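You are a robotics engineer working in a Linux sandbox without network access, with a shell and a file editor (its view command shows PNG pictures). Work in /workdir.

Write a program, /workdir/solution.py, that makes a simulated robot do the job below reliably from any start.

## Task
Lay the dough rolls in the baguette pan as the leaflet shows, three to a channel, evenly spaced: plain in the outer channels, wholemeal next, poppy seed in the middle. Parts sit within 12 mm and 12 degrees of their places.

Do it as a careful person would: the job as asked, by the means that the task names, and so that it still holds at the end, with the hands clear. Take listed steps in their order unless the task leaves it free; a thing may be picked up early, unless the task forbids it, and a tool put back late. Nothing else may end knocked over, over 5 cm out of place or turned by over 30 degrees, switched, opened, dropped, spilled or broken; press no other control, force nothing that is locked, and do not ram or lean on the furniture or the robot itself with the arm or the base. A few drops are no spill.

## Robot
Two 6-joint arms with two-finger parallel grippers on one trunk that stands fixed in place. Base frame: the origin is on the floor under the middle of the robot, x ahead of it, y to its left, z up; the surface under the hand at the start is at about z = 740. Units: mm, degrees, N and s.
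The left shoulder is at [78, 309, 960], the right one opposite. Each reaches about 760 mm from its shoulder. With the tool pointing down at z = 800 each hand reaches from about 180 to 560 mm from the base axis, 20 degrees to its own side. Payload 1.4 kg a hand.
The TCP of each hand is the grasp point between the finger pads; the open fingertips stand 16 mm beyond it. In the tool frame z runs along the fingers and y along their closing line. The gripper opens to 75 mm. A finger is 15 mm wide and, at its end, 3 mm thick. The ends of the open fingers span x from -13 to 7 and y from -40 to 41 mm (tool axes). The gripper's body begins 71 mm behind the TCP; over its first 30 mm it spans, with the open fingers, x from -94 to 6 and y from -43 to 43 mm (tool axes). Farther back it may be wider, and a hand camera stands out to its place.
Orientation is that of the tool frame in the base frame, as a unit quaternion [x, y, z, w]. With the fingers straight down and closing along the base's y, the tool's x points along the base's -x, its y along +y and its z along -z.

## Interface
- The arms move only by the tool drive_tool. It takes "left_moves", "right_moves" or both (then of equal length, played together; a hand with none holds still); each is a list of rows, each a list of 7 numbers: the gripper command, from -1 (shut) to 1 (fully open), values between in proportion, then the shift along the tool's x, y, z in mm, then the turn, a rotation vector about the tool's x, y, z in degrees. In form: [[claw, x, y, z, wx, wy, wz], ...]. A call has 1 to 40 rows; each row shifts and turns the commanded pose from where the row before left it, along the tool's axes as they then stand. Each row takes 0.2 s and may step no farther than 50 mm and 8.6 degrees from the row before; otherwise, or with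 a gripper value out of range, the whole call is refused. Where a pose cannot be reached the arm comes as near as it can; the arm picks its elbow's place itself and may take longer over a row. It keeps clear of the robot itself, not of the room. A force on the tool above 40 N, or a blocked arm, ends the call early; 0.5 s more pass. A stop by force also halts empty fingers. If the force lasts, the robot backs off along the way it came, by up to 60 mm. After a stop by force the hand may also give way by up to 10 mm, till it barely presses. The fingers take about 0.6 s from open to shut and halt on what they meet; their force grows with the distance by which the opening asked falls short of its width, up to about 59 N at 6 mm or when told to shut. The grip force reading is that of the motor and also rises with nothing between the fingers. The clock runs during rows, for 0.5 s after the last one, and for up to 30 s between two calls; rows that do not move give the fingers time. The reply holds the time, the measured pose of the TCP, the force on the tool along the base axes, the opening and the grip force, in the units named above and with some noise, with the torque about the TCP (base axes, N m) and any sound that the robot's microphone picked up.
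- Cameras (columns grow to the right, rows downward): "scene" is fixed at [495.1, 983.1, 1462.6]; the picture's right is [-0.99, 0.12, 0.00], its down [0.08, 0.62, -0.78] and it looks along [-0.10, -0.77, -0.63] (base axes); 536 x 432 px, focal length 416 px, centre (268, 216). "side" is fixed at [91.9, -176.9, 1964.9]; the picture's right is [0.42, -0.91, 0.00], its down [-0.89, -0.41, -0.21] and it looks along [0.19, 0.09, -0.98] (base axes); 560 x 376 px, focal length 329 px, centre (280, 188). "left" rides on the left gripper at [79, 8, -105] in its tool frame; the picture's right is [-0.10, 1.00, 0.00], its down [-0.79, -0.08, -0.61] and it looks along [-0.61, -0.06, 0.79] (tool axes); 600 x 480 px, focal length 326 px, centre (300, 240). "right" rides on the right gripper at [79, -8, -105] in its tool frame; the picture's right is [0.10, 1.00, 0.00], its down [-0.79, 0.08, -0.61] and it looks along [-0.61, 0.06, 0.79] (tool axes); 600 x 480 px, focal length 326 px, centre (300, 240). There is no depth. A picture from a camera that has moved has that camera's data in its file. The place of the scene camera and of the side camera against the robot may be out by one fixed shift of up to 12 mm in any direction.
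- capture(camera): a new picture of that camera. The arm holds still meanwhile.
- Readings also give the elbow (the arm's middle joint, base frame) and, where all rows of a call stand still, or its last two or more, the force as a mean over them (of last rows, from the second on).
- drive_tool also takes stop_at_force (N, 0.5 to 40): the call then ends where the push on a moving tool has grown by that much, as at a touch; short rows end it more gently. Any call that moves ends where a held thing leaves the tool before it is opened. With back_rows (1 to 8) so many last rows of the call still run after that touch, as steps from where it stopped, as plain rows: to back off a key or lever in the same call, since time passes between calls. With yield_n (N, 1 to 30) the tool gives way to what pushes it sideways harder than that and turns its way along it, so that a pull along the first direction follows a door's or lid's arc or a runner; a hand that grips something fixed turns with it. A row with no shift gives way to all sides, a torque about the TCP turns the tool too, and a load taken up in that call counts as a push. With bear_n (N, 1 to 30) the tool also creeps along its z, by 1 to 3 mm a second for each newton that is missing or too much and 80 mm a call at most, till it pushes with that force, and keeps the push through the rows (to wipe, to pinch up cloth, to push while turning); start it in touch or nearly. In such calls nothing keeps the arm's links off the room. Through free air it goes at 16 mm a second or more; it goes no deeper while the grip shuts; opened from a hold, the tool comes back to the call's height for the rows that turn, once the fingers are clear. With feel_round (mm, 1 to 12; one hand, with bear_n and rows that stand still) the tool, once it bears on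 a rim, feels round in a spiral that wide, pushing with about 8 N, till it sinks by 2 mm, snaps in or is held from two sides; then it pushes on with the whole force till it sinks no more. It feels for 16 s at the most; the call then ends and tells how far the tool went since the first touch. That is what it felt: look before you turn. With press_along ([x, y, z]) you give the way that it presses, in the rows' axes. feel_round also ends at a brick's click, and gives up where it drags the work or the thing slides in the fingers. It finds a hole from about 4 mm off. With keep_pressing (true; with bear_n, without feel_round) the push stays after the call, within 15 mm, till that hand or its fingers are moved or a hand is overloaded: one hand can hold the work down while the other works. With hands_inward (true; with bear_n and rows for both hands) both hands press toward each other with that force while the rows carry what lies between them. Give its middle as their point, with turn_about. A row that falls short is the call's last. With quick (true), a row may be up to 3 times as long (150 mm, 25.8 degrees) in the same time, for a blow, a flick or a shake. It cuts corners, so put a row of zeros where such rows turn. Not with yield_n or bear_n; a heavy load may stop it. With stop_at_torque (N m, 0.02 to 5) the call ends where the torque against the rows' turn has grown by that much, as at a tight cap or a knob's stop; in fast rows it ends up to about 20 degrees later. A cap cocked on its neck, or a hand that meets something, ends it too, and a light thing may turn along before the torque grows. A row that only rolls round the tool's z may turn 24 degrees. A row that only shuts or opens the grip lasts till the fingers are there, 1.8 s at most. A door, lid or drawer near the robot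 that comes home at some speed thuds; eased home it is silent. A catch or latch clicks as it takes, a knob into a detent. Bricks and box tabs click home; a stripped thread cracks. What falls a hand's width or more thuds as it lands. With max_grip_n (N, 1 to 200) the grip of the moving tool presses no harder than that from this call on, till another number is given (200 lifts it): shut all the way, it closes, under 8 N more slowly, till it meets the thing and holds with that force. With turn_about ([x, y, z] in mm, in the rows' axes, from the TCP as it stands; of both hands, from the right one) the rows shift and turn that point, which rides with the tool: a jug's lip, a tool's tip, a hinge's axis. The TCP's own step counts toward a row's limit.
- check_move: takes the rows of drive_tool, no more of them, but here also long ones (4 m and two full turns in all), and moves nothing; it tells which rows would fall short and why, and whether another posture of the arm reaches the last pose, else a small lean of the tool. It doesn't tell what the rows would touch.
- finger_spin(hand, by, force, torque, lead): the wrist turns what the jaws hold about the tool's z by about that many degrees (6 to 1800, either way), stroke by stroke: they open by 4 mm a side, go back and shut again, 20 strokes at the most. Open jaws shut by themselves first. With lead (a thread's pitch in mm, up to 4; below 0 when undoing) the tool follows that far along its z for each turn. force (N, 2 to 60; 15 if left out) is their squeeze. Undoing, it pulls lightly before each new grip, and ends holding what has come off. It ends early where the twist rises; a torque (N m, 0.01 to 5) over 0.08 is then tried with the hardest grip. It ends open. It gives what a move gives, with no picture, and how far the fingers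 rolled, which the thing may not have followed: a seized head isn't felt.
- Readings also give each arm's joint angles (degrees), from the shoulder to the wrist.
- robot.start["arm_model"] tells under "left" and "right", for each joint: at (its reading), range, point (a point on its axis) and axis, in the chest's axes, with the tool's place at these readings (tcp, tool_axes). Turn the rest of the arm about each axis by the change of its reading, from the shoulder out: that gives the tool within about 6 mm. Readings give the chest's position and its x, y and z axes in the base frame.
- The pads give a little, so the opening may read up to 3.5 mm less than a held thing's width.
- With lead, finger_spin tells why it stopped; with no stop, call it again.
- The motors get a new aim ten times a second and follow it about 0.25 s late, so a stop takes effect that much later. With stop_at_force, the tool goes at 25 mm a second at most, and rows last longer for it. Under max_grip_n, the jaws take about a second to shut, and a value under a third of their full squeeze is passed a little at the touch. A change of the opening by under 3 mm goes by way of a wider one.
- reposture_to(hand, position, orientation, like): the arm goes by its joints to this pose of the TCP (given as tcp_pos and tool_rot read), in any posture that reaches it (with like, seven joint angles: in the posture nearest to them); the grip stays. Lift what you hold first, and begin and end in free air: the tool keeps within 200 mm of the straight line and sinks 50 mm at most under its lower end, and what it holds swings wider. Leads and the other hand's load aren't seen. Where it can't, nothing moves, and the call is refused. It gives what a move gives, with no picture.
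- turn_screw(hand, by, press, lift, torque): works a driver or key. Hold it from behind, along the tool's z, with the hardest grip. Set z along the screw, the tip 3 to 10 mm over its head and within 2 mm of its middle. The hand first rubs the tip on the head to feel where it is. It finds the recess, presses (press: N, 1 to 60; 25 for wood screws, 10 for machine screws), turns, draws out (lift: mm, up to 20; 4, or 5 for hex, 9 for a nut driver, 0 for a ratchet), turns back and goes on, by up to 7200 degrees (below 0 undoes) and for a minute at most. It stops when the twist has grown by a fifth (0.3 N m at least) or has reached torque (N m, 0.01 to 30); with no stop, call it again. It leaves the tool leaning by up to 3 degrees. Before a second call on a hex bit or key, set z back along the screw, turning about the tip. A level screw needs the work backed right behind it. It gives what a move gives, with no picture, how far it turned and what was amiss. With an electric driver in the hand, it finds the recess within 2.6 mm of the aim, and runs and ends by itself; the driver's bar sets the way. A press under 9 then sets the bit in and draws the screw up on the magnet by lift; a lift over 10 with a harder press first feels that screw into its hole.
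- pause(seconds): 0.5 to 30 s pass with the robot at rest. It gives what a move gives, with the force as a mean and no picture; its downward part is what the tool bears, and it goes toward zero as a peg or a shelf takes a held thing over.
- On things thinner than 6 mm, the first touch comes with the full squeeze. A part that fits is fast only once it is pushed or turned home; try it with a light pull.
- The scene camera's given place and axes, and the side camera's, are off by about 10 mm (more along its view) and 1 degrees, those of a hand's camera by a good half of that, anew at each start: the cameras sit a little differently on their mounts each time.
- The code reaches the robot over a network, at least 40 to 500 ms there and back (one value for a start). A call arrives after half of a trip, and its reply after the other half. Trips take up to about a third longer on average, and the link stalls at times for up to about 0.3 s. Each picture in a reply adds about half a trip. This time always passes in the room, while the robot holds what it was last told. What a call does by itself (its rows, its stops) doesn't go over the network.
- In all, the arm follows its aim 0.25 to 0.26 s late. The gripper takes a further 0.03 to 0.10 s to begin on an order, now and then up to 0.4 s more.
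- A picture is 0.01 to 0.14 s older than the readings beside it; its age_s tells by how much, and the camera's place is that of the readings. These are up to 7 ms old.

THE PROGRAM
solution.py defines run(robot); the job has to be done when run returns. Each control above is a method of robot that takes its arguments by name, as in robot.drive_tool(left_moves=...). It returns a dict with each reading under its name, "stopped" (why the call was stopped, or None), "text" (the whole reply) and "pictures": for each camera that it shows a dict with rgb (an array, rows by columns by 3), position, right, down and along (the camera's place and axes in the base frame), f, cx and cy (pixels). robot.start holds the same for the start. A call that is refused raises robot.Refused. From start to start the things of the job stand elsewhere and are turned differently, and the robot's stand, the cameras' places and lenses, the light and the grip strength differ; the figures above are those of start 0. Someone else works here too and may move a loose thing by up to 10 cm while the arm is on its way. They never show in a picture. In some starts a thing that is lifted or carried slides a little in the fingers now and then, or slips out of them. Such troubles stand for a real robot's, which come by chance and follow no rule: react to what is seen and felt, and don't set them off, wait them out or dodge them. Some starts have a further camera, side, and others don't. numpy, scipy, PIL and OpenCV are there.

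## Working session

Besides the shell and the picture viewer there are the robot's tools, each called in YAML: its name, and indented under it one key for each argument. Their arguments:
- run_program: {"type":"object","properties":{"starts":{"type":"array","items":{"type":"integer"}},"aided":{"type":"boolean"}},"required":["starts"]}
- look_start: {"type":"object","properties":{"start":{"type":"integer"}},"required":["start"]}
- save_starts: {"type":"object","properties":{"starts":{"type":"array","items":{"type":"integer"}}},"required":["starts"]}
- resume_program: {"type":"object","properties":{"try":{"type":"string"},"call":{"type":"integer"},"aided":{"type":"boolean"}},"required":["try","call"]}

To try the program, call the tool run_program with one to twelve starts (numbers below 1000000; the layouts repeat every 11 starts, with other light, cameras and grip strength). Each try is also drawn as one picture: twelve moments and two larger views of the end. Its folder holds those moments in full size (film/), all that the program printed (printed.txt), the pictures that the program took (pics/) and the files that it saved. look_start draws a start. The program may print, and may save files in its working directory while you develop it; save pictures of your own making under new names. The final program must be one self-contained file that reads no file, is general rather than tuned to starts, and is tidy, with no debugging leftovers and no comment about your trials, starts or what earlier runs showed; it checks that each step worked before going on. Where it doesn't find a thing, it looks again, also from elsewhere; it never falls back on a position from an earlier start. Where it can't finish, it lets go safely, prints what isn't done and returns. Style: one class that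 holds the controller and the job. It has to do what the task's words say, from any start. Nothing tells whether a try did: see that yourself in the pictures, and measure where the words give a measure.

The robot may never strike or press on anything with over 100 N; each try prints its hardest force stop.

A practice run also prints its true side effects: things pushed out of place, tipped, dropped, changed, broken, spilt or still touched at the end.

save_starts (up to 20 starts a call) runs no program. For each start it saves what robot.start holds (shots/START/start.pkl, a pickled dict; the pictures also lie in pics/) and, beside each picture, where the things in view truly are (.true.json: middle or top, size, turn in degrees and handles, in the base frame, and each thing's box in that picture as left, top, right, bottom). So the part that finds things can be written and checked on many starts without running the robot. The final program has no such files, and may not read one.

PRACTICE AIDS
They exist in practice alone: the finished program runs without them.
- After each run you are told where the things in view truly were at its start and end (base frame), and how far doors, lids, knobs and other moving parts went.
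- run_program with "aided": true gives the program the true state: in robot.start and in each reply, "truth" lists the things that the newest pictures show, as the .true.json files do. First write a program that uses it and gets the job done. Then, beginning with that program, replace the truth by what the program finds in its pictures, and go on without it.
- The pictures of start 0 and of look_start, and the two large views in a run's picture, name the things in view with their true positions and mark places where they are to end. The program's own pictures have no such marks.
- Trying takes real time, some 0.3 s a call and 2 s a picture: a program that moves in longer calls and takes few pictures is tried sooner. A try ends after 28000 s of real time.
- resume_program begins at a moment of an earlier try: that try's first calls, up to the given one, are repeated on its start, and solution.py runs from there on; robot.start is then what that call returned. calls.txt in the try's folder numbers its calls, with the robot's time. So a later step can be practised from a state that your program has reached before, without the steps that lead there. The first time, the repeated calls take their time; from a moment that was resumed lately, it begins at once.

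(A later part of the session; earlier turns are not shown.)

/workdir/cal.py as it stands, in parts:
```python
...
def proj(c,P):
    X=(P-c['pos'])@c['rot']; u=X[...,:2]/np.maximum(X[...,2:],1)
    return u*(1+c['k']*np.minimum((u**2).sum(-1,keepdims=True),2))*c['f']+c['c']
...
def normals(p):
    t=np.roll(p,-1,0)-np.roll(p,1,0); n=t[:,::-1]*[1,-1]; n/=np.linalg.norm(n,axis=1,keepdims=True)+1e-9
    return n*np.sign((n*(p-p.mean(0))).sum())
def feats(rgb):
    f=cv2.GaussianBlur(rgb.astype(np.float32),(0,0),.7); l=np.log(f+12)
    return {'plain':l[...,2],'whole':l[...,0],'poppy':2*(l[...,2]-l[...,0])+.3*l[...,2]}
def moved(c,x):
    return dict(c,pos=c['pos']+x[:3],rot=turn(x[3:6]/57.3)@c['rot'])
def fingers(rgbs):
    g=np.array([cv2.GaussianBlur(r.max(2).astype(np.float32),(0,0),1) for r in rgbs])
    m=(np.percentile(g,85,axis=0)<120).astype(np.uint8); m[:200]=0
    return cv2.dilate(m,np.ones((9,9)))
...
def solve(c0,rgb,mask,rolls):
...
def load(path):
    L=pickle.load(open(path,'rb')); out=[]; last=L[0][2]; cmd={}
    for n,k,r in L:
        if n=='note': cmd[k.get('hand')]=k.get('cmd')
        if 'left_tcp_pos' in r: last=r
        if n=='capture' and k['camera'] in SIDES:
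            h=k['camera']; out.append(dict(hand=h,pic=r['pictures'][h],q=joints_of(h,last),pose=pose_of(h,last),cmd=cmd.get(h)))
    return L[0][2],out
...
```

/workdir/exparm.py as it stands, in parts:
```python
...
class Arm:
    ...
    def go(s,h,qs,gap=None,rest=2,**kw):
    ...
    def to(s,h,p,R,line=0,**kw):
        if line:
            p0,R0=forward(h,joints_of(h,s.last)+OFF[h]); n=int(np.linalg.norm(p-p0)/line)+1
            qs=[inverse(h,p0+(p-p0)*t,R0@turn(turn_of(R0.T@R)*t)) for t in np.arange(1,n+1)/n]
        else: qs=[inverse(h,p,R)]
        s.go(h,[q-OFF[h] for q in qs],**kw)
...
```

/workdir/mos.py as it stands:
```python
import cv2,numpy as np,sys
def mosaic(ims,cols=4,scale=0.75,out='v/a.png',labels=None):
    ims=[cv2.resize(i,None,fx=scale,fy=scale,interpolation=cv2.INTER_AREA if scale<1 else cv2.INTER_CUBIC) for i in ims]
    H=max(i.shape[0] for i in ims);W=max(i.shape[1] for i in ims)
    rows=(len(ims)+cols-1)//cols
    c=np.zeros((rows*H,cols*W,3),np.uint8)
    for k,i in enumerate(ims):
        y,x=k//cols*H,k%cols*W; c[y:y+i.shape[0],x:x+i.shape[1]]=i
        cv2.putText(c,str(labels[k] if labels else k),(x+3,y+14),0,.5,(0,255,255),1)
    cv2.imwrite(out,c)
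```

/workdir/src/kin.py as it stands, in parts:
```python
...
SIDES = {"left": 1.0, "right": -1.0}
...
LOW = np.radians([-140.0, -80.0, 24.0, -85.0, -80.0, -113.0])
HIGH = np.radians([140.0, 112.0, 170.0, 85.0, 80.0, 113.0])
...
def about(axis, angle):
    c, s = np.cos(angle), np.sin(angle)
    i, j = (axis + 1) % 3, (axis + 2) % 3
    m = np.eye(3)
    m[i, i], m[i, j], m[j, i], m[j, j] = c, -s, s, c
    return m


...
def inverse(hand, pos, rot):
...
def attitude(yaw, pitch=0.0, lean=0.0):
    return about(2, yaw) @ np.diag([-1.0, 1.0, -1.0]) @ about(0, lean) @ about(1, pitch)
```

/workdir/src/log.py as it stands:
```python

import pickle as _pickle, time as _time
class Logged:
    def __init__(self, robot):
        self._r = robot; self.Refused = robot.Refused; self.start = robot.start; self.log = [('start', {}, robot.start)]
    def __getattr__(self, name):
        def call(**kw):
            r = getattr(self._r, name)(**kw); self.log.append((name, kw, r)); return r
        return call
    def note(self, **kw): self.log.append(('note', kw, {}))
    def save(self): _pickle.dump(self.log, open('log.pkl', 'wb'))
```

```bash
cd /workdir; cat > cal3.py <<'EOF'
from cal import *
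import kin
from mos import mosaic
def mesh(s):
    a,b,c1,c2,d,p,q,e=s
    t=np.linspace(0,np.pi,41); x=np.cos(t); r=(1-np.abs(x)**p)**(1/q); ph=np.arange(32)*np.pi/16
    sp=lambda v:np.sign(v)*np.abs(v)**(2/e)
    y=b*r[:,None]*sp(np.cos(ph)); z=r[:,None]*sp(np.sin(ph))*np.where(np.sin(ph)>0,c1,c2)
    return np.stack([a*x[:,None]+0*y,y,np.maximum(z,-d)+d],-1).reshape(-1,3)
def sil(c,M,cen,R):
    p=proj(c,cen+M@R.T); i=cv2.convexHull(p.astype(np.float32),returnPoints=False).ravel()
    return i,p[i]
def samples(c,M,cen,R,n=72):
    i,p=sil(c,M,cen,R); j=np.roll(i,-1); d=np.roll(p,-1,0)-p; l=np.linalg.norm(d,axis=1); S=np.r_[0,np.cumsum(l)]
    s=(np.arange(n)+.5)*S[-1]/n; k=np.searchsorted(S,s)-1; w=((s-S[k])/l[k])[:,None]
    P=p[k]+w*d[k]; return (i[k],j[k],w),P,normals(P)
def ikq(h,p,R):
    lo,hi=kin.LOW.copy(),kin.HIGH.copy(); kin.LOW[:]=-9;kin.HIGH[:]=9; q=inverse(h,p,R); kin.LOW[:]=lo;kin.HIGH[:]=hi; return q
if __name__=='__main__':
  run='runs/005_start7'
  st,S=load(run+'/log.pkl'); rolls,res=pickle.load(open(run+'/cal.pkl','rb'))
  rolls=[(k,c*[1,1,0]+[0,0,752],R) for k,c,R in rolls]
  masks={h:fingers([s['pic']['rgb'] for s in S if s['hand']==h]) for h in SIDES}
  res=[r for r in res if len(r[3])>=5]
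  sh=np.array([80,17,17,17,13,2.2,2.2,2]); X=[r[2].copy() for r in res]; F=[feats(r[0]['pic']['rgb']) for r in res]
  dr=np.zeros((len(rolls),3)); lens=np.zeros(3)
  for rad in (6,4,3,3,3):
    M=mesh(sh); E=[]
    def rp(i,dr): return rolls[i][1]+[dr[i,0],dr[i,1],0],about(2,dr[i,2]/57.3)@rolls[i][2]
    def cm(v,x,lens): return dict(moved(res[v][1],x),f=res[v][1]['f']*(1+lens[0]/100),k=lens[1]/100)
    for v,r in enumerate(res):
        c=cm(v,X[v],lens)
        for i,(k,cen,R) in enumerate(rolls):
            if k=='poppy' or ((cen-c['pos'])@c['rot'])[2]<90 or np.linalg.norm(cen-c['pos'])>500: continue
            ix,p,n=samples(c,M,*rp(i,dr)); s=np.arange(-rad,rad+.01,.2); P=p[:,None]+s[None,:,None]*n[:,None]
            ok=mc(masks[r[0]['hand']],[P[...,1],P[...,0]],order=0,cval=1).max(1)==0
            u=mc(np.exp(F[v][k]),[P[...,1],P[...,0]],order=3,prefilter=False); g=-(u[:,6:]-u[:,:-6]); j=g.argmax(1); ok&=(g.max(1)>8)&(j>0)&(j<g.shape[1]-1)
            if ok.sum()>10: E.append((v,i,[a[ok] for a in ix],(p+s[j+3][:,None]*n)[ok],n[ok]))
    nv=len(res)
    def un(z): return z[:8],z[8:11],z[11:11+6*nv].reshape(-1,6),z[11+6*nv:].reshape(-1,3)
    def f(z):
        sh,lens,X,dr=un(z); M=mesh(sh); C=[cm(v,X[v],lens) for v in range(nv)]; o=[]
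        for v,i,(a,b,w),q,n in E:
            cen,R=rp(i,dr); o.append(((proj(C[v],cen+(M[a]*(1-w)+M[b]*w)@R.T)-q)*n).sum(1)+lens[2])
        return np.concatenate(o+[dr.ravel()*3,lens/2,(sh[:1]-80)*30,[(sh[2]+sh[4]-30)*30],(X[:,:3]/20).ravel()])
    z=np.r_[sh,lens,np.ravel(X),dr.ravel()]
    for it in range(2):
        r0=f(z); J=np.array([(f(z+d*1e-2)-r0)/1e-2 for d in np.eye(len(z))]).T; w=1/(1+(r0/.7)**2); w[sum(len(e[4]) for e in E):]=1
        z=z-np.linalg.solve(J.T@(J*w[:,None])+1e-2*np.eye(len(z)),J.T@(w*r0))
    sh,lens,X,dr=un(z); print(np.round(sh,2).tolist(),np.round(lens,2).tolist(),np.median(np.abs(f(z))).round(3))
  pickle.dump([(r[0],cm(v,X[v],lens)) for v,r in enumerate(res)],open('cams7.pkl','wb'))
EOF
time python3 cal3.py
```

```text
[79.98, 17.82, 16.87, 16.45, 13.13, 2.58, 1.8, 2.0] [0.35, -0.07, 0.36] 0.132
[79.99, 17.81, 16.86, 16.36, 13.14, 2.59, 1.8, 1.99] [0.16, -0.02, 0.39] 0.117
[79.99, 17.81, 16.89, 16.35, 13.11, 2.59, 1.8, 1.99] [0.17, -0.01, 0.39] 0.169
[79.99, 17.81, 16.87, 16.33, 13.13, 2.59, 1.8, 1.99] [0.15, -0.02, 0.39] 0.173
[79.99, 17.81, 16.88, 16.32, 13.12, 2.59, 1.81, 1.99] [0.17, -0.02, 0.39] 0.172
real	0m9.217s
user	0m9.851s
sys	0m0.407s
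```

```bash
cd /workdir; cat > exp4.py <<'EOF'
def run(robot):
    robot=Logged(robot); A=Arm(robot); U=np.array([0,0,1.])
    try:
        for h,sg in SIDES.items():
            A.to(h,np.array([480,330*sg,1150.]),attitude(0,np.radians(-65)))
            for g in (75,60,45,33,15,0):
                A.go(h,[],gap=g,rest=5); robot.capture(camera=h)
        A.to('right',np.array([330,-150,1120.]),attitude(np.radians(55),np.radians(-35)),gap=75)
        for yaw,gap in [(55,75),(-35,75),(-35,0),(-125,33),(10,75)]:
            A.to('left',np.array([450,110,1020.]),attitude(np.radians(yaw)),gap=gap,rest=5); robot.capture(camera='right')
    finally: robot.save()
EOF
cat src/kin.py src/log.py exparm.py exp4.py > solution.py
```

```text
(no output)
```

run_program:
  starts: [7]

```text
start 7: the program crashed; ended at 40 s after 27 calls; force stops 0; side effects: none; picture: runs/009_start7/film.png
truly, at the start (base frame, mm): five channel baguette pan middle [380.0, 95.0, 757.0], turned -90.0 degrees; plain dough roll middle [235.0, 545.0, 767.0], turned -86.0 degrees; poppy seed dough roll middle [294.0, 546.0, 767.0], turned -89.0 degrees; wholemeal dough roll middle [352.0, 553.0, 767.0], turned -86.0 degrees; plain dough roll middle [411.0, 558.0, 767.0], turned -86.0 degrees; wholemeal dough roll middle [469.0, 552.0, 767.0], turned -88.0 degrees; wholemeal dough roll middle [528.0, 560.0, 767.0], turned -89.0 degrees; plain dough roll middle [586.0, 562.0, 767.0], turned -88.0 degrees; poppy seed dough roll middle [699.0, 538.0, 756.0], turned 86.0 degrees; wholemeal dough roll middle [229.0, -367.0, 767.0], turned -87.0 degrees; plain dough roll middle [288.0, -362.0, 767.0], turned -86.0 degrees; plain dough roll middle [346.0, -355.0, 767.0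], turned -89.0 degrees; poppy seed dough roll middle [405.0, -357.0, 767.0], turned -90.0 degrees; wholemeal dough roll middle [463.0, -350.0, 767.0], turned -88.0 degrees; plain dough roll middle [747.0, -332.0, 752.0], turned -95.0 degrees; wholemeal dough roll middle [590.0, -317.0, 767.0], turned 105.0 degrees
truly, at the end (base frame, mm): five channel baguette pan middle [380.0, 95.0, 757.0], turned -90.0 degrees; plain dough roll middle [235.0, 545.0, 767.0], turned -86.0 degrees; poppy seed dough roll middle [294.0, 546.0, 767.0], turned -89.0 degrees; wholemeal dough roll middle [352.0, 553.0, 767.0], turned -86.0 degrees; plain dough roll middle [411.0, 558.0, 767.0], turned -86.0 degrees; wholemeal dough roll middle [469.0, 552.0, 767.0], turned -88.0 degrees; wholemeal dough roll middle [528.0, 560.0, 767.0], turned -89.0 degrees; plain dough roll middle [586.0, 562.0, 767.0], turned -88.0 degrees; poppy seed dough roll middle [699.0, 538.0, 756.0], turned 86.0 degrees; wholemeal dough roll middle [229.0, -367.0, 767.0], turned -87.0 degrees; plain dough roll middle [288.0, -362.0, 767.0], turned -86.0 degrees; plain dough roll middle [346.0, -355.0, 767.0], turned -89.0 degrees; poppy seed dough roll middle [405.0, -357.0, 767.0], turned -90.0 degrees; wholemeal dough roll middle [463.0, -350.0, 767.0], turned -88.0 degrees; plain dough roll middle [747.0, -332.0, 752.0], turned -95.0 degrees; wholemeal dough roll middle [590.0, -317.0, 767.0], turned 105.0 degrees
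Traceback (most recent call last):
  File "solution.py", line 127, in run
    A.to('left',np.array([450,110,1020.]),attitude(np.radians(yaw)),gap=gap,rest=5); robot.capture(camera='right')
    ~~~~^^^^^^^^^^^^^^^^^^^^^^^^^^^^^^^^^^^^^^^^^^^^^^^^^^^^^^^^^^^^^^^^^^^^^^^^^^^
  File "solution.py", line 114, in to
    s.go(h,[q-OFF[h] for q in qs],**kw)
            ~^~~~~~~
TypeError: unsupported operand type(s) for -: 'NoneType' and 'float'
```

```bash
cd /workdir; ls; ls runs; cat src/kin.py src/log.py exparm.py
```

```text
cal.py
cal2.py
cal3.py
cams7.pkl
exp1.py
exp2.py
exp3.py
exp4.py
exparm.py
mos.py
pics
runs
shots
solution.py
src
start0
t_kin.py
t_leaf.py
t_top.py
v
002_start0
003_start0
004_start0
005_start7
006_start7
007_start7
008_start7
009_start7
import numpy as np
from scipy.spatial.transform import Rotation

SIDES = {"left": 1.0, "right": -1.0}
SHOULDER = np.array([60.0, 300.0, 960.0])
LOW = np.radians([-140.0, -80.0, 24.0, -85.0, -80.0, -113.0])
HIGH = np.radians([140.0, 112.0, 170.0, 85.0, 80.0, 113.0])
UPPER, FORE, FORE_BEND = 264.0, np.hypot(245.0, 60.0), np.arctan2(60.0, 245.0)
WRIST, TOOL = 74.0, np.array([44.0, 0.0, 166.3])


def turn(vector):
    return Rotation.from_rotvec(vector).as_matrix()


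def turn_of(matrix):
    return Rotation.from_matrix(matrix).as_rotvec()


def about(axis, angle):
    c, s = np.cos(angle), np.sin(angle)
    i, j = (axis + 1) % 3, (axis + 2) % 3
    m = np.eye(3)
    m[i, i], m[i, j], m[j, i], m[j, j] = c, -s, s, c
    return m


def forward(hand, q):
    swing = about(2, q[0])
    upper, fore, wrist = (swing @ about(1, a) for a in np.cumsum(q[1:4]))
    rot = wrist @ about(0, q[4]) @ about(2, q[5])
    pos = (SHOULDER * [1, SIDES[hand], 1] + swing[:, 0] * 20.0 + upper[:, 2] * UPPER
           + fore @ [-60.0, 0.0, 245.0] + wrist[:, 2] * WRIST + rot @ TOOL)
    return pos, rot


def inverse(hand, pos, rot):
    w = pos - rot @ TOOL - SHOULDER * [1, SIDES[hand], 1]
    swing = np.arctan2(w[1], w[0])
    m = about(2, -swing) @ rot
    pitch = np.arctan2(m[0, 2], m[2, 2]) % (2 * np.pi)
    out = np.hypot(w[0], w[1]) - 20.0 - WRIST * np.sin(pitch)
    up = w[2] - WRIST * np.cos(pitch)
    cosine = (out ** 2 + up ** 2 - UPPER ** 2 - FORE ** 2) / (2 * UPPER * FORE)
    if abs(cosine) >= 1:
        return None
    bend = np.arccos(cosine)
    lift = np.arctan2(out, up) - np.arctan2(FORE * np.sin(bend), UPPER + FORE * cosine)
    elbow = bend + FORE_BEND
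    q = np.array([swing, lift, elbow, pitch - lift - elbow, -np.arcsin(np.clip(m[1, 2], -1, 1)),
                  np.arctan2(m[1, 0], m[1, 1])])
    return q if np.all(q > LOW) and np.all(q < HIGH) else None


def joints_of(hand, reply):
    a, s = reply[hand + "_joint angles"], -SIDES[hand]
    return np.radians([s * a[0], a[1], a[3], a[4], s * (a[5] - 90.0), s * a[6]])


def pose_of(hand, reply):
    return np.array(reply[hand + "_tcp_pos"], float), Rotation.from_quat(reply[hand + "_tool_rot"]).as_matrix()


def attitude(yaw, pitch=0.0, lean=0.0):
    return about(2, yaw) @ np.diag([-1.0, 1.0, -1.0]) @ about(0, lean) @ about(1, pitch)

import pickle as _pickle, time as _time
class Logged:
    def __init__(self, robot):
        self._r = robot; self.Refused = robot.Refused; self.start = robot.start; self.log = [('start', {}, robot.start)]
    def __getattr__(self, name):
        def call(**kw):
            r = getattr(self._r, name)(**kw); self.log.append((name, kw, r)); return r
        return call
    def note(self, **kw): self.log.append(('note', kw, {}))
    def save(self): _pickle.dump(self.log, open('log.pkl', 'wb'))

np.set_printoptions(precision=1,suppress=True,linewidth=170)
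OFF={'right':np.radians([0.2,0.4,0,-.15,1,3]),'left':np.radians([-1,1.8,-1.9,2.2,.4,4.3])}
PLAY=np.radians([.3,.9,.9,1.4,.3,.7])
class Arm:
    def __init__(s, robot):
        s.r=robot; s.cmd={h:joints_of(h,robot.start) for h in SIDES}; s.last=robot.start; s.claw={h:1 for h in SIDES}
    def rows(s,h,q0,q,claw):
        n=1
        while True:
            P=[forward(h,q0+(q-q0)*i/n) for i in range(n+1)]
            rows=[[claw,*(a[1].T@(b[0]-a[0])),*np.degrees(turn_of(a[1].T@b[1]))] for a,b in zip(P,P[1:])]
            R=np.array(rows)
            if np.linalg.norm(R[:,1:4],axis=1).max()<45 and np.linalg.norm(R[:,4:],axis=1).max()<8.4: return R.tolist()
            n+=1
    def sync(s,h):
        p,R=forward(h,s.cmd[h]); r=s.last=s.r.reposture_to(hand=h,position=p.tolist(),orientation=Rotation.from_matrix(R).as_quat().tolist())
        print('sync',r['time'],np.degrees(s.cmd[h]-joints_of(h,r)),s.extra())
    def extra(s): return [l for l in s.last['text'].split('\n') if not l.startswith(('left_','right_','chest','time')) and 'allow' not in l and 'so far' not in l and not l.startswith('stopped')]
    def go(s,h,qs,gap=None,rest=2,**kw):
        if gap is not None: s.claw[h]=gap/37.5-1
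        rows=[]; q0=now=joints_of(h,s.last)
        for q in qs:
            c=q+PLAY*np.clip((q-now)/np.radians(.3),-1,1)+(s.cmd[h]-now)*0; now=q
            rows+=s.rows(h,s.cmd[h],c,s.claw[h]); s.cmd[h]=c
        rows+=[[s.claw[h],0,0,0,0,0,0]]*rest
        for i in range(0,len(rows),40):
            s.last=s.r.drive_tool(**{h+'_moves':rows[i:i+40]},**kw)
        s.r.note(hand=h,cmd=s.cmd[h],goal=now,prev=q0)
        if s.last['stopped'] or 'out of reach' in s.last['text']: s.cmd[h]=joints_of(h,s.last)
        m=joints_of(h,s.last)
        if s.last['stopped'] or s.extra(): print(h,s.last['time'],np.round(np.degrees(now-q0)),np.degrees(s.cmd[h]-m),'err',forward(h,m)[0]-forward(h,now)[0],s.last[h+'_finger_gap'],s.last[h+'_gripper_force'],s.last[h+'_force'],s.last['stopped'] or '',s.extra() or '')
    def to(s,h,p,R,line=0,**kw):
        if line:
            p0,R0=forward(h,joints_of(h,s.last)+OFF[h]); n=int(np.linalg.norm(p-p0)/line)+1
            qs=[inverse(h,p0+(p-p0)*t,R0@turn(turn_of(R0.T@R)*t)) for t in np.arange(1,n+1)/n]
        else: qs=[inverse(h,p,R)]
        s.go(h,[q-OFF[h] for q in qs],**kw)
    def see(s,h,p):
        T=s.r.capture(camera=h)['truth']; t=min([t for t in T if 'roll' in t['name']],key=lambda t:np.linalg.norm(t['centre']-p))
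        return t
```

```bash
cd /workdir; cat cal.py cal3.py mos.py t_top.py; cat exp4.py
```

```text
import sys; sys.path.insert(0,'src')
from kin import *
import cv2,pickle
from scipy.ndimage import map_coordinates as mc
from scipy.optimize import least_squares
np.set_printoptions(precision=1,suppress=True,linewidth=170)
def cam(p):
    R=np.array([p['right'],p['down'],p['along']]).T; u,_,v=np.linalg.svd(R)
    return dict(pos=np.array(p['position'],float),rot=u@v,f=p['f'],c=np.array([p['cx'],p['cy']])-.5,k=0.)
def proj(c,P):
    X=(P-c['pos'])@c['rot']; u=X[...,:2]/np.maximum(X[...,2:],1)
    return u*(1+c['k']*np.minimum((u**2).sum(-1,keepdims=True),2))*c['f']+c['c']
def outline(eye,cen,R,half,n=48):
    e=(eye-cen)@R/half; d=np.linalg.norm(e); e=e/d
    a=np.cross(e,[1,0,0]); a/=np.linalg.norm(a); b=np.cross(e,a)
    t=np.arange(n)*2*np.pi/n
    U=e/d+np.sqrt(1-1/d**2)*(np.cos(t)[:,None]*a+np.sin(t)[:,None]*b)
    return cen+(U*half)@R.T
def normals(p):
    t=np.roll(p,-1,0)-np.roll(p,1,0); n=t[:,::-1]*[1,-1]; n/=np.linalg.norm(n,axis=1,keepdims=True)+1e-9
    return n*np.sign((n*(p-p.mean(0))).sum())
def feats(rgb):
    f=cv2.GaussianBlur(rgb.astype(np.float32),(0,0),.7); l=np.log(f+12)
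    return {'plain':l[...,2],'whole':l[...,0],'poppy':2*(l[...,2]-l[...,0])+.3*l[...,2]}
def moved(c,x):
    return dict(c,pos=c['pos']+x[:3],rot=turn(x[3:6]/57.3)@c['rot'])
def fingers(rgbs):
    g=np.array([cv2.GaussianBlur(r.max(2).astype(np.float32),(0,0),1) for r in rgbs])
    m=(np.percentile(g,85,axis=0)<120).astype(np.uint8); m[:200]=0
    return cv2.dilate(m,np.ones((9,9)))
HALF=np.array([80,17,17.])
def rolls_of(truth):
    return [(t['name'][:5],np.array(t['centre'],float)+[0,0,-2],about(2,np.radians(t['yaw']))) for t in truth if 'roll' in t['name'] and t['tilt']<3]
def edges(c,F,mask,rolls,rad,half=HALF):
    out=[]
    for i,(k,cen,R) in enumerate(rolls):
        if ((cen-c['pos'])@c['rot'])[2]<90 or np.linalg.norm(cen-c['pos'])>600: continue
        p=proj(c,outline(c['pos'],cen,R,half)); n=normals(p)
        s=np.arange(-rad,rad+.01,.25); P=p[:,None]+s[None,:,None]*n[:,None]
        ok=(mc(mask,[P[...,1],P[...,0]],order=0,cval=1).max(1)==0)
        v=mc(F[k],[P[...,1],P[...,0]],order=1); g=-(v[:,6:]-v[:,:-6]); j=g.argmax(1); ok&=(g.max(1)>.08)&(j>0)&(j<g.shape[1]-1)
        if ok.sum()>8: out.append((i,ok,(p+s[j+3][:,None]*n)[ok],n[ok]))
    return out
def resid(c,E,rolls,half=HALF):
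    return np.concatenate([((proj(c,outline(c['pos'],rolls[i][1],rolls[i][2],half))[ok]-q)*n).sum(1) for i,ok,q,n in E])
def solve(c0,rgb,mask,rolls):
    F=feats(rgb); best=None
    G={k:[cv2.Sobel(cv2.GaussianBlur(f,(0,0),2),-1,*d) for d in((1,0),(0,1))] for k,f in F.items()}
    pts=[]
    for k,cen,R in rolls:
        if ((cen-c0['pos'])@c0['rot'])[2]<90 or np.linalg.norm(cen-c0['pos'])>600: continue
        p=proj(c0,outline(c0['pos'],cen,R,HALF)); pts.append((k,p,normals(p)))
    if not pts: return None
    D=np.stack(np.meshgrid(np.arange(-48,49,3),np.arange(-48,49,3)),-1).reshape(-1,1,2); S=0
    for k,p,n in pts:
        P=p+D; co=[P[...,1],P[...,0]]
        S=S+(np.clip(-(mc(G[k][0],co,order=0)*n[:,0]+mc(G[k][1],co,order=0)*n[:,1]),-.3,.6)*(mc(mask,co,order=0,cval=1)==0)).sum(1)
    d=D[S.argmax(),0]; x=np.r_[0,0,0,c0['rot']@[d[1],-d[0],0]/c0['f']*57.3*.8]
    for rad in(16,12,9,6,4,3,3):
        E=edges(moved(c0,x),F,mask,rolls,rad)
        if len(E)<3: return None
        x=least_squares(lambda x:np.r_[resid(moved(c0,x),E,rolls),x[:3]/30,x[3:]/8],x,loss='cauchy',f_scale=rad/4).x
    return x,E,np.median(np.abs(resid(moved(c0,x),E,rolls)))
def load(path):
    L=pickle.load(open(path,'rb')); out=[]; last=L[0][2]; cmd={}
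    for n,k,r in L:
        if n=='note': cmd[k.get('hand')]=k.get('cmd')
        if 'left_tcp_pos' in r: last=r
        if n=='capture' and k['camera'] in SIDES:
            h=k['camera']; out.append(dict(hand=h,pic=r['pictures'][h],q=joints_of(h,last),pose=pose_of(h,last),cmd=cmd.get(h)))
    return L[0][2],out
if __name__=='__main__':
    st,S=load(sys.argv[1]+'/log.pkl'); rolls=rolls_of(st['truth']); res=[]
    for h in SIDES:
        mask=fingers([s['pic']['rgb'] for s in S if s['hand']==h])
        for i,s in enumerate(S):
            if s['hand']!=h: continue
            c0=cam(s['pic']); r=solve(c0,s['pic']['rgb'],mask,rolls)
            if r is None: continue
            x,E,m=r; p,R=s['pose']
            print(h,i,np.degrees(s['q']).round(),'tool frame',x[:3]@R,x[3:]@R,len(E),round(m,2),'mount',(c0['pos']-p)@R)
            res.append((s,c0,x,E,m))
    pickle.dump((rolls,res),open(sys.argv[1]+'/cal.pkl','wb'))
from cal import *
import kin
from mos import mosaic
def mesh(s):
    a,b,c1,c2,d,p,q,e=s
    t=np.linspace(0,np.pi,41); x=np.cos(t); r=(1-np.abs(x)**p)**(1/q); ph=np.arange(32)*np.pi/16
    sp=lambda v:np.sign(v)*np.abs(v)**(2/e)
    y=b*r[:,None]*sp(np.cos(ph)); z=r[:,None]*sp(np.sin(ph))*np.where(np.sin(ph)>0,c1,c2)
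    return np.stack([a*x[:,None]+0*y,y,np.maximum(z,-d)+d],-1).reshape(-1,3)
def sil(c,M,cen,R):
    p=proj(c,cen+M@R.T); i=cv2.convexHull(p.astype(np.float32),returnPoints=False).ravel()
    return i,p[i]
def samples(c,M,cen,R,n=72):
    i,p=sil(c,M,cen,R); j=np.roll(i,-1); d=np.roll(p,-1,0)-p; l=np.linalg.norm(d,axis=1); S=np.r_[0,np.cumsum(l)]
    s=(np.arange(n)+.5)*S[-1]/n; k=np.searchsorted(S,s)-1; w=((s-S[k])/l[k])[:,None]
    P=p[k]+w*d[k]; return (i[k],j[k],w),P,normals(P)
def ikq(h,p,R):
    lo,hi=kin.LOW.copy(),kin.HIGH.copy(); kin.LOW[:]=-9;kin.HIGH[:]=9; q=inverse(h,p,R); kin.LOW[:]=lo;kin.HIGH[:]=hi; return q
if __name__=='__main__':
  run='runs/005_start7'
  st,S=load(run+'/log.pkl'); rolls,res=pickle.load(open(run+'/cal.pkl','rb'))
  rolls=[(k,c*[1,1,0]+[0,0,752],R) for k,c,R in rolls]
  masks={h:fingers([s['pic']['rgb'] for s in S if s['hand']==h]) for h in SIDES}
  res=[r for r in res if len(r[3])>=5]
  sh=np.array([80,17,17,17,13,2.2,2.2,2]); X=[r[2].copy() for r in res]; F=[feats(r[0]['pic']['rgb']) for r in res]
  dr=np.zeros((len(rolls),3)); lens=np.zeros(3)
  for rad in (6,4,3,3,3):
    M=mesh(sh); E=[]
    def rp(i,dr): return rolls[i][1]+[dr[i,0],dr[i,1],0],about(2,dr[i,2]/57.3)@rolls[i][2]
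    def cm(v,x,lens): return dict(moved(res[v][1],x),f=res[v][1]['f']*(1+lens[0]/100),k=lens[1]/100)
    for v,r in enumerate(res):
        c=cm(v,X[v],lens)
        for i,(k,cen,R) in enumerate(rolls):
            if k=='poppy' or ((cen-c['pos'])@c['rot'])[2]<90 or np.linalg.norm(cen-c['pos'])>500: continue
            ix,p,n=samples(c,M,*rp(i,dr)); s=np.arange(-rad,rad+.01,.2); P=p[:,None]+s[None,:,None]*n[:,None]
            ok=mc(masks[r[0]['hand']],[P[...,1],P[...,0]],order=0,cval=1).max(1)==0
            u=mc(np.exp(F[v][k]),[P[...,1],P[...,0]],order=3,prefilter=False); g=-(u[:,6:]-u[:,:-6]); j=g.argmax(1); ok&=(g.max(1)>8)&(j>0)&(j<g.shape[1]-1)
            if ok.sum()>10: E.append((v,i,[a[ok] for a in ix],(p+s[j+3][:,None]*n)[ok],n[ok]))
    nv=len(res)
    def un(z): return z[:8],z[8:11],z[11:11+6*nv].reshape(-1,6),z[11+6*nv:].reshape(-1,3)
    def f(z):
        sh,lens,X,dr=un(z); M=mesh(sh); C=[cm(v,X[v],lens) for v in range(nv)]; o=[]
        for v,i,(a,b,w),q,n in E:
            cen,R=rp(i,dr); o.append(((proj(C[v],cen+(M[a]*(1-w)+M[b]*w)@R.T)-q)*n).sum(1)+lens[2])
        return np.concatenate(o+[dr.ravel()*3,lens/2,(sh[:1]-80)*30,[(sh[2]+sh[4]-30)*30],(X[:,:3]/20).ravel()])
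    z=np.r_[sh,lens,np.ravel(X),dr.ravel()]
    for it in range(2):
        r0=f(z); J=np.array([(f(z+d*1e-2)-r0)/1e-2 for d in np.eye(len(z))]).T; w=1/(1+(r0/.7)**2); w[sum(len(e[4]) for e in E):]=1
        z=z-np.linalg.solve(J.T@(J*w[:,None])+1e-2*np.eye(len(z)),J.T@(w*r0))
    sh,lens,X,dr=un(z); print(np.round(sh,2).tolist(),np.round(lens,2).tolist(),np.median(np.abs(f(z))).round(3))
  pickle.dump([(r[0],cm(v,X[v],lens)) for v,r in enumerate(res)],open('cams7.pkl','wb'))
import cv2,numpy as np,sys
def mosaic(ims,cols=4,scale=0.75,out='v/a.png',labels=None):
    ims=[cv2.resize(i,None,fx=scale,fy=scale,interpolation=cv2.INTER_AREA if scale<1 else cv2.INTER_CUBIC) for i in ims]
    H=max(i.shape[0] for i in ims);W=max(i.shape[1] for i in ims)
    rows=(len(ims)+cols-1)//cols
    c=np.zeros((rows*H,cols*W,3),np.uint8)
    for k,i in enumerate(ims):
        y,x=k//cols*H,k%cols*W; c[y:y+i.shape[0],x:x+i.shape[1]]=i
        cv2.putText(c,str(labels[k] if labels else k),(x+3,y+14),0,.5,(0,255,255),1)
    cv2.imwrite(out,c)
from cal import *
from mos import mosaic
import json,glob
def top(c,rgb,x0,x1,y0,y1,z,s):
    X,Y=np.meshgrid(np.arange(x1,x0,-s),np.arange(y1,y0,-s),indexing='ij')
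    p=proj(c,np.stack([X,Y,X*0+z],-1)).astype(np.float32)
    return cv2.remap(rgb,p[...,0],p[...,1],cv2.INTER_CUBIC)
if __name__=='__main__':
  ims=[]
  for s in range(11):
    d=pickle.load(open(f'shots/{s}/start.pkl','rb')); p=d['pictures']['side' if s!=9 else 'scene']
    im=top(cam(p),p['rgb'],520,900,-640,720,750,1.6)[...,::-1]; im=np.clip((im/255.)**.75*290,0,255).astype(np.uint8).copy()
    for sg in(1,-1):
        for r in(600,700): cv2.circle(im,(int((720-300*sg)/1.6),int((900-60)/1.6)),int(r/1.6),(0,255,0),1)
    ims.append(im)
  d=pickle.load(open('shots/9/start.pkl','rb'));a=d['pictures']['side']['rgb'][0:236,300:560,::-1];b=pickle.load(open('shots/4/start.pkl','rb'))['pictures']['scene']['rgb'][0:118,260:400,::-1];b=cv2.resize(b,None,fx=2,fy=2,interpolation=cv2.INTER_CUBIC)
  ims.append(np.clip((np.hstack([a,b])/255.)**.6*290,0,255).astype(np.uint8))
  mosaic(ims,cols=2,scale=1)
def run(robot):
    robot=Logged(robot); A=Arm(robot); U=np.array([0,0,1.])
    try:
        for h,sg in SIDES.items():
            A.to(h,np.array([480,330*sg,1150.]),attitude(0,np.radians(-65)))
            for g in (75,60,45,33,15,0):
                A.go(h,[],gap=g,rest=5); robot.capture(camera=h)
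        A.to('right',np.array([330,-150,1120.]),attitude(np.radians(55),np.radians(-35)),gap=75)
        for yaw,gap in [(55,75),(-35,75),(-35,0),(-125,33),(10,75)]:
            A.to('left',np.array([450,110,1020.]),attitude(np.radians(yaw)),gap=gap,rest=5); robot.capture(camera='right')
    finally: robot.save()
```

View /workdir/start0/pics/000_scene.png

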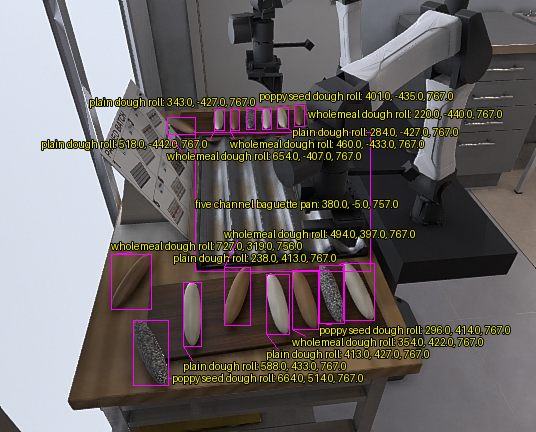

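```bash
cd /workdir; cat > t_a.py <<'E'
from cal import *
from mos import mosaic
st,S=load('runs/009_start7/log.pkl')
mosaic([s['pic']['rgb'][...,::-1] for s in S[:12]],cols=3,scale=.8,out='v/a.png')
st,S=load('runs/005_start7/log.pkl')
mosaic([s['pic']['rgb'][...,::-1] for s in S[::3][:16]],cols=4,scale=.66,out='v/b.png',labels=list(range(0,52,3)))
E
python t_a.py; cat shots/0/pics/*side*.true.json | head -c 1500; ls shots/0/pics; python -c "
import pickle
d=pickle.load(open('shots/0/start.pkl','rb')); print(d.keys()); print(d['text']); print({k:v for k,v in d['pictures']['left'].items() if k!='rgb'})"
```

```text
{"time_s": 0.0, "things": [{"name": "five channel baguette pan", "centre": [380.0, -5.0, 757.0], "size": [602.0, 410.0, 34.0], "yaw": -90.0, "tilt": 0, "foot_top_z": [740.0, 774.0], "box": [178, 97, 369, 254]}, {"name": "plain dough roll", "centre": [238.0, 413.0, 767.0], "size": [160.0, 34.0, 30.0], "yaw": -86.0, "tilt": 1, "foot_top_z": [752.0, 782.0], "box": [140, 153, 178, 170]}, {"name": "poppy seed dough roll", "centre": [296.0, 414.0, 767.0], "size": [160.0, 34.0, 30.0], "yaw": -88.0, "tilt": 1, "foot_top_z": [752.0, 782.0], "box": [148, 139, 185, 157]}, {"name": "wholemeal dough roll", "centre": [354.0, 422.0, 767.0], "size": [160.0, 34.0, 30.0], "yaw": -86.0, "tilt": 1, "foot_top_z": [752.0, 782.0], "box": [155, 126, 191, 143]}, {"name": "plain dough roll", "centre": [413.0, 427.0, 767.0], "size": [160.0, 34.0, 30.0], "yaw": -86.0, "tilt": 1, "foot_top_z": [752.0, 782.0], "box": [160, 113, 197, 129]}, {"name": "wholemeal dough roll", "centre": [727.0, 319.0, 756.0], "size": [160.0, 34.0, 30.0], "yaw": 67.0, "tilt": 31, "foot_top_z": [729.0, 783.0], "box": [226, 56, 252, 81]}, {"name": "wholemeal dough roll", "centre": [494.0, 397.0, 767.0], "size": [160.0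, 34.0, 30.0], "yaw": 72.0, "tilt": 1, "foot_top_z": [752.0, 782.0], "box": [180, 94, 209, 120]}, {"name": "plain dough roll", "centre": [588.0, 433.0, 767.0], "size": [160.0, 34.0, 30.0], "yaw": -88.0, "tilt": 1, "foot_top_z": [752.0, 782.0], "box": [180, 75, 216, 92]}, {"name": "poppy seed dough roll", "centre": [6000_left.json
000_left.png
000_left.true.json
000_right.json
000_right.png
000_right.true.json
000_scene.json
000_scene.png
000_scene.true.json
000_side.json
000_side.png
000_side.true.json
dict_keys(['stopped', 'text', 'time', 'left_tcp_pos', 'left_tool_rot', 'left_force', 'left_torque', 'left_finger_gap', 'left_gripper_force', 'left_joint angles', 'left_elbow', 'right_tcp_pos', 'right_tool_rot', 'right_force', 'right_torque', 'right_finger_gap', 'right_gripper_force', 'right_joint angles', 'right_elbow', 'chest position', 'chest axes', 'pictures', 'arm_model'])
time: 0.0
left_tcp_pos: [284.2, 428.9, 961.4]
left_tool_rot: [-0.006, 1.0, 0.002, -0.014]
left_force: [0.9, -0.8, -0.9]
left_torque: [0.01, 0.01, 0.04]
left_finger_gap: 75.0
left_gripper_force: 0.1
left_joint angles: [-25.3, 7.0, 0.0, 101.6, 72.7, 90.8, -24.5]
left_elbow: [107.1, 324.1, 1223.6]
right_tcp_pos: [330.3, -215.7, 963.2]
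right_tool_rot: [-0.003, 1.0, 0.006, 0.001]
right_force: [0.5, -0.3, 0.2]
right_torque: [0.03, -0.04, 0.03]
right_finger_gap: 75.2
right_gripper_force: 0.1
right_joint angles: [14.7, 11.4, 0.0, 95.8, 72.4, 89.3, 14.3]
right_elbow: [130.1, -278.7, 1219.0]
chest position: [-0.0, -0.0, 960.1]
chest axes: [[1.0, 0.0, 0.0], [0.0, 1.0, 0.0], [0.0, 0.0, 1.0]]
{'position': array([ 207.9,  435.9, 1068.3]), 'right': array([ 8.610e-02,  9.963e-01, -9.000e-04]), 'down': array([ 0.8047, -0.069 ,  0.5897]), 'along': array([ 0.5874, -0.0516, -0.8076]), 'f': 326.3, 'cx': 300.0, 'cy': 240.0, 'age_s': 0.048}
```

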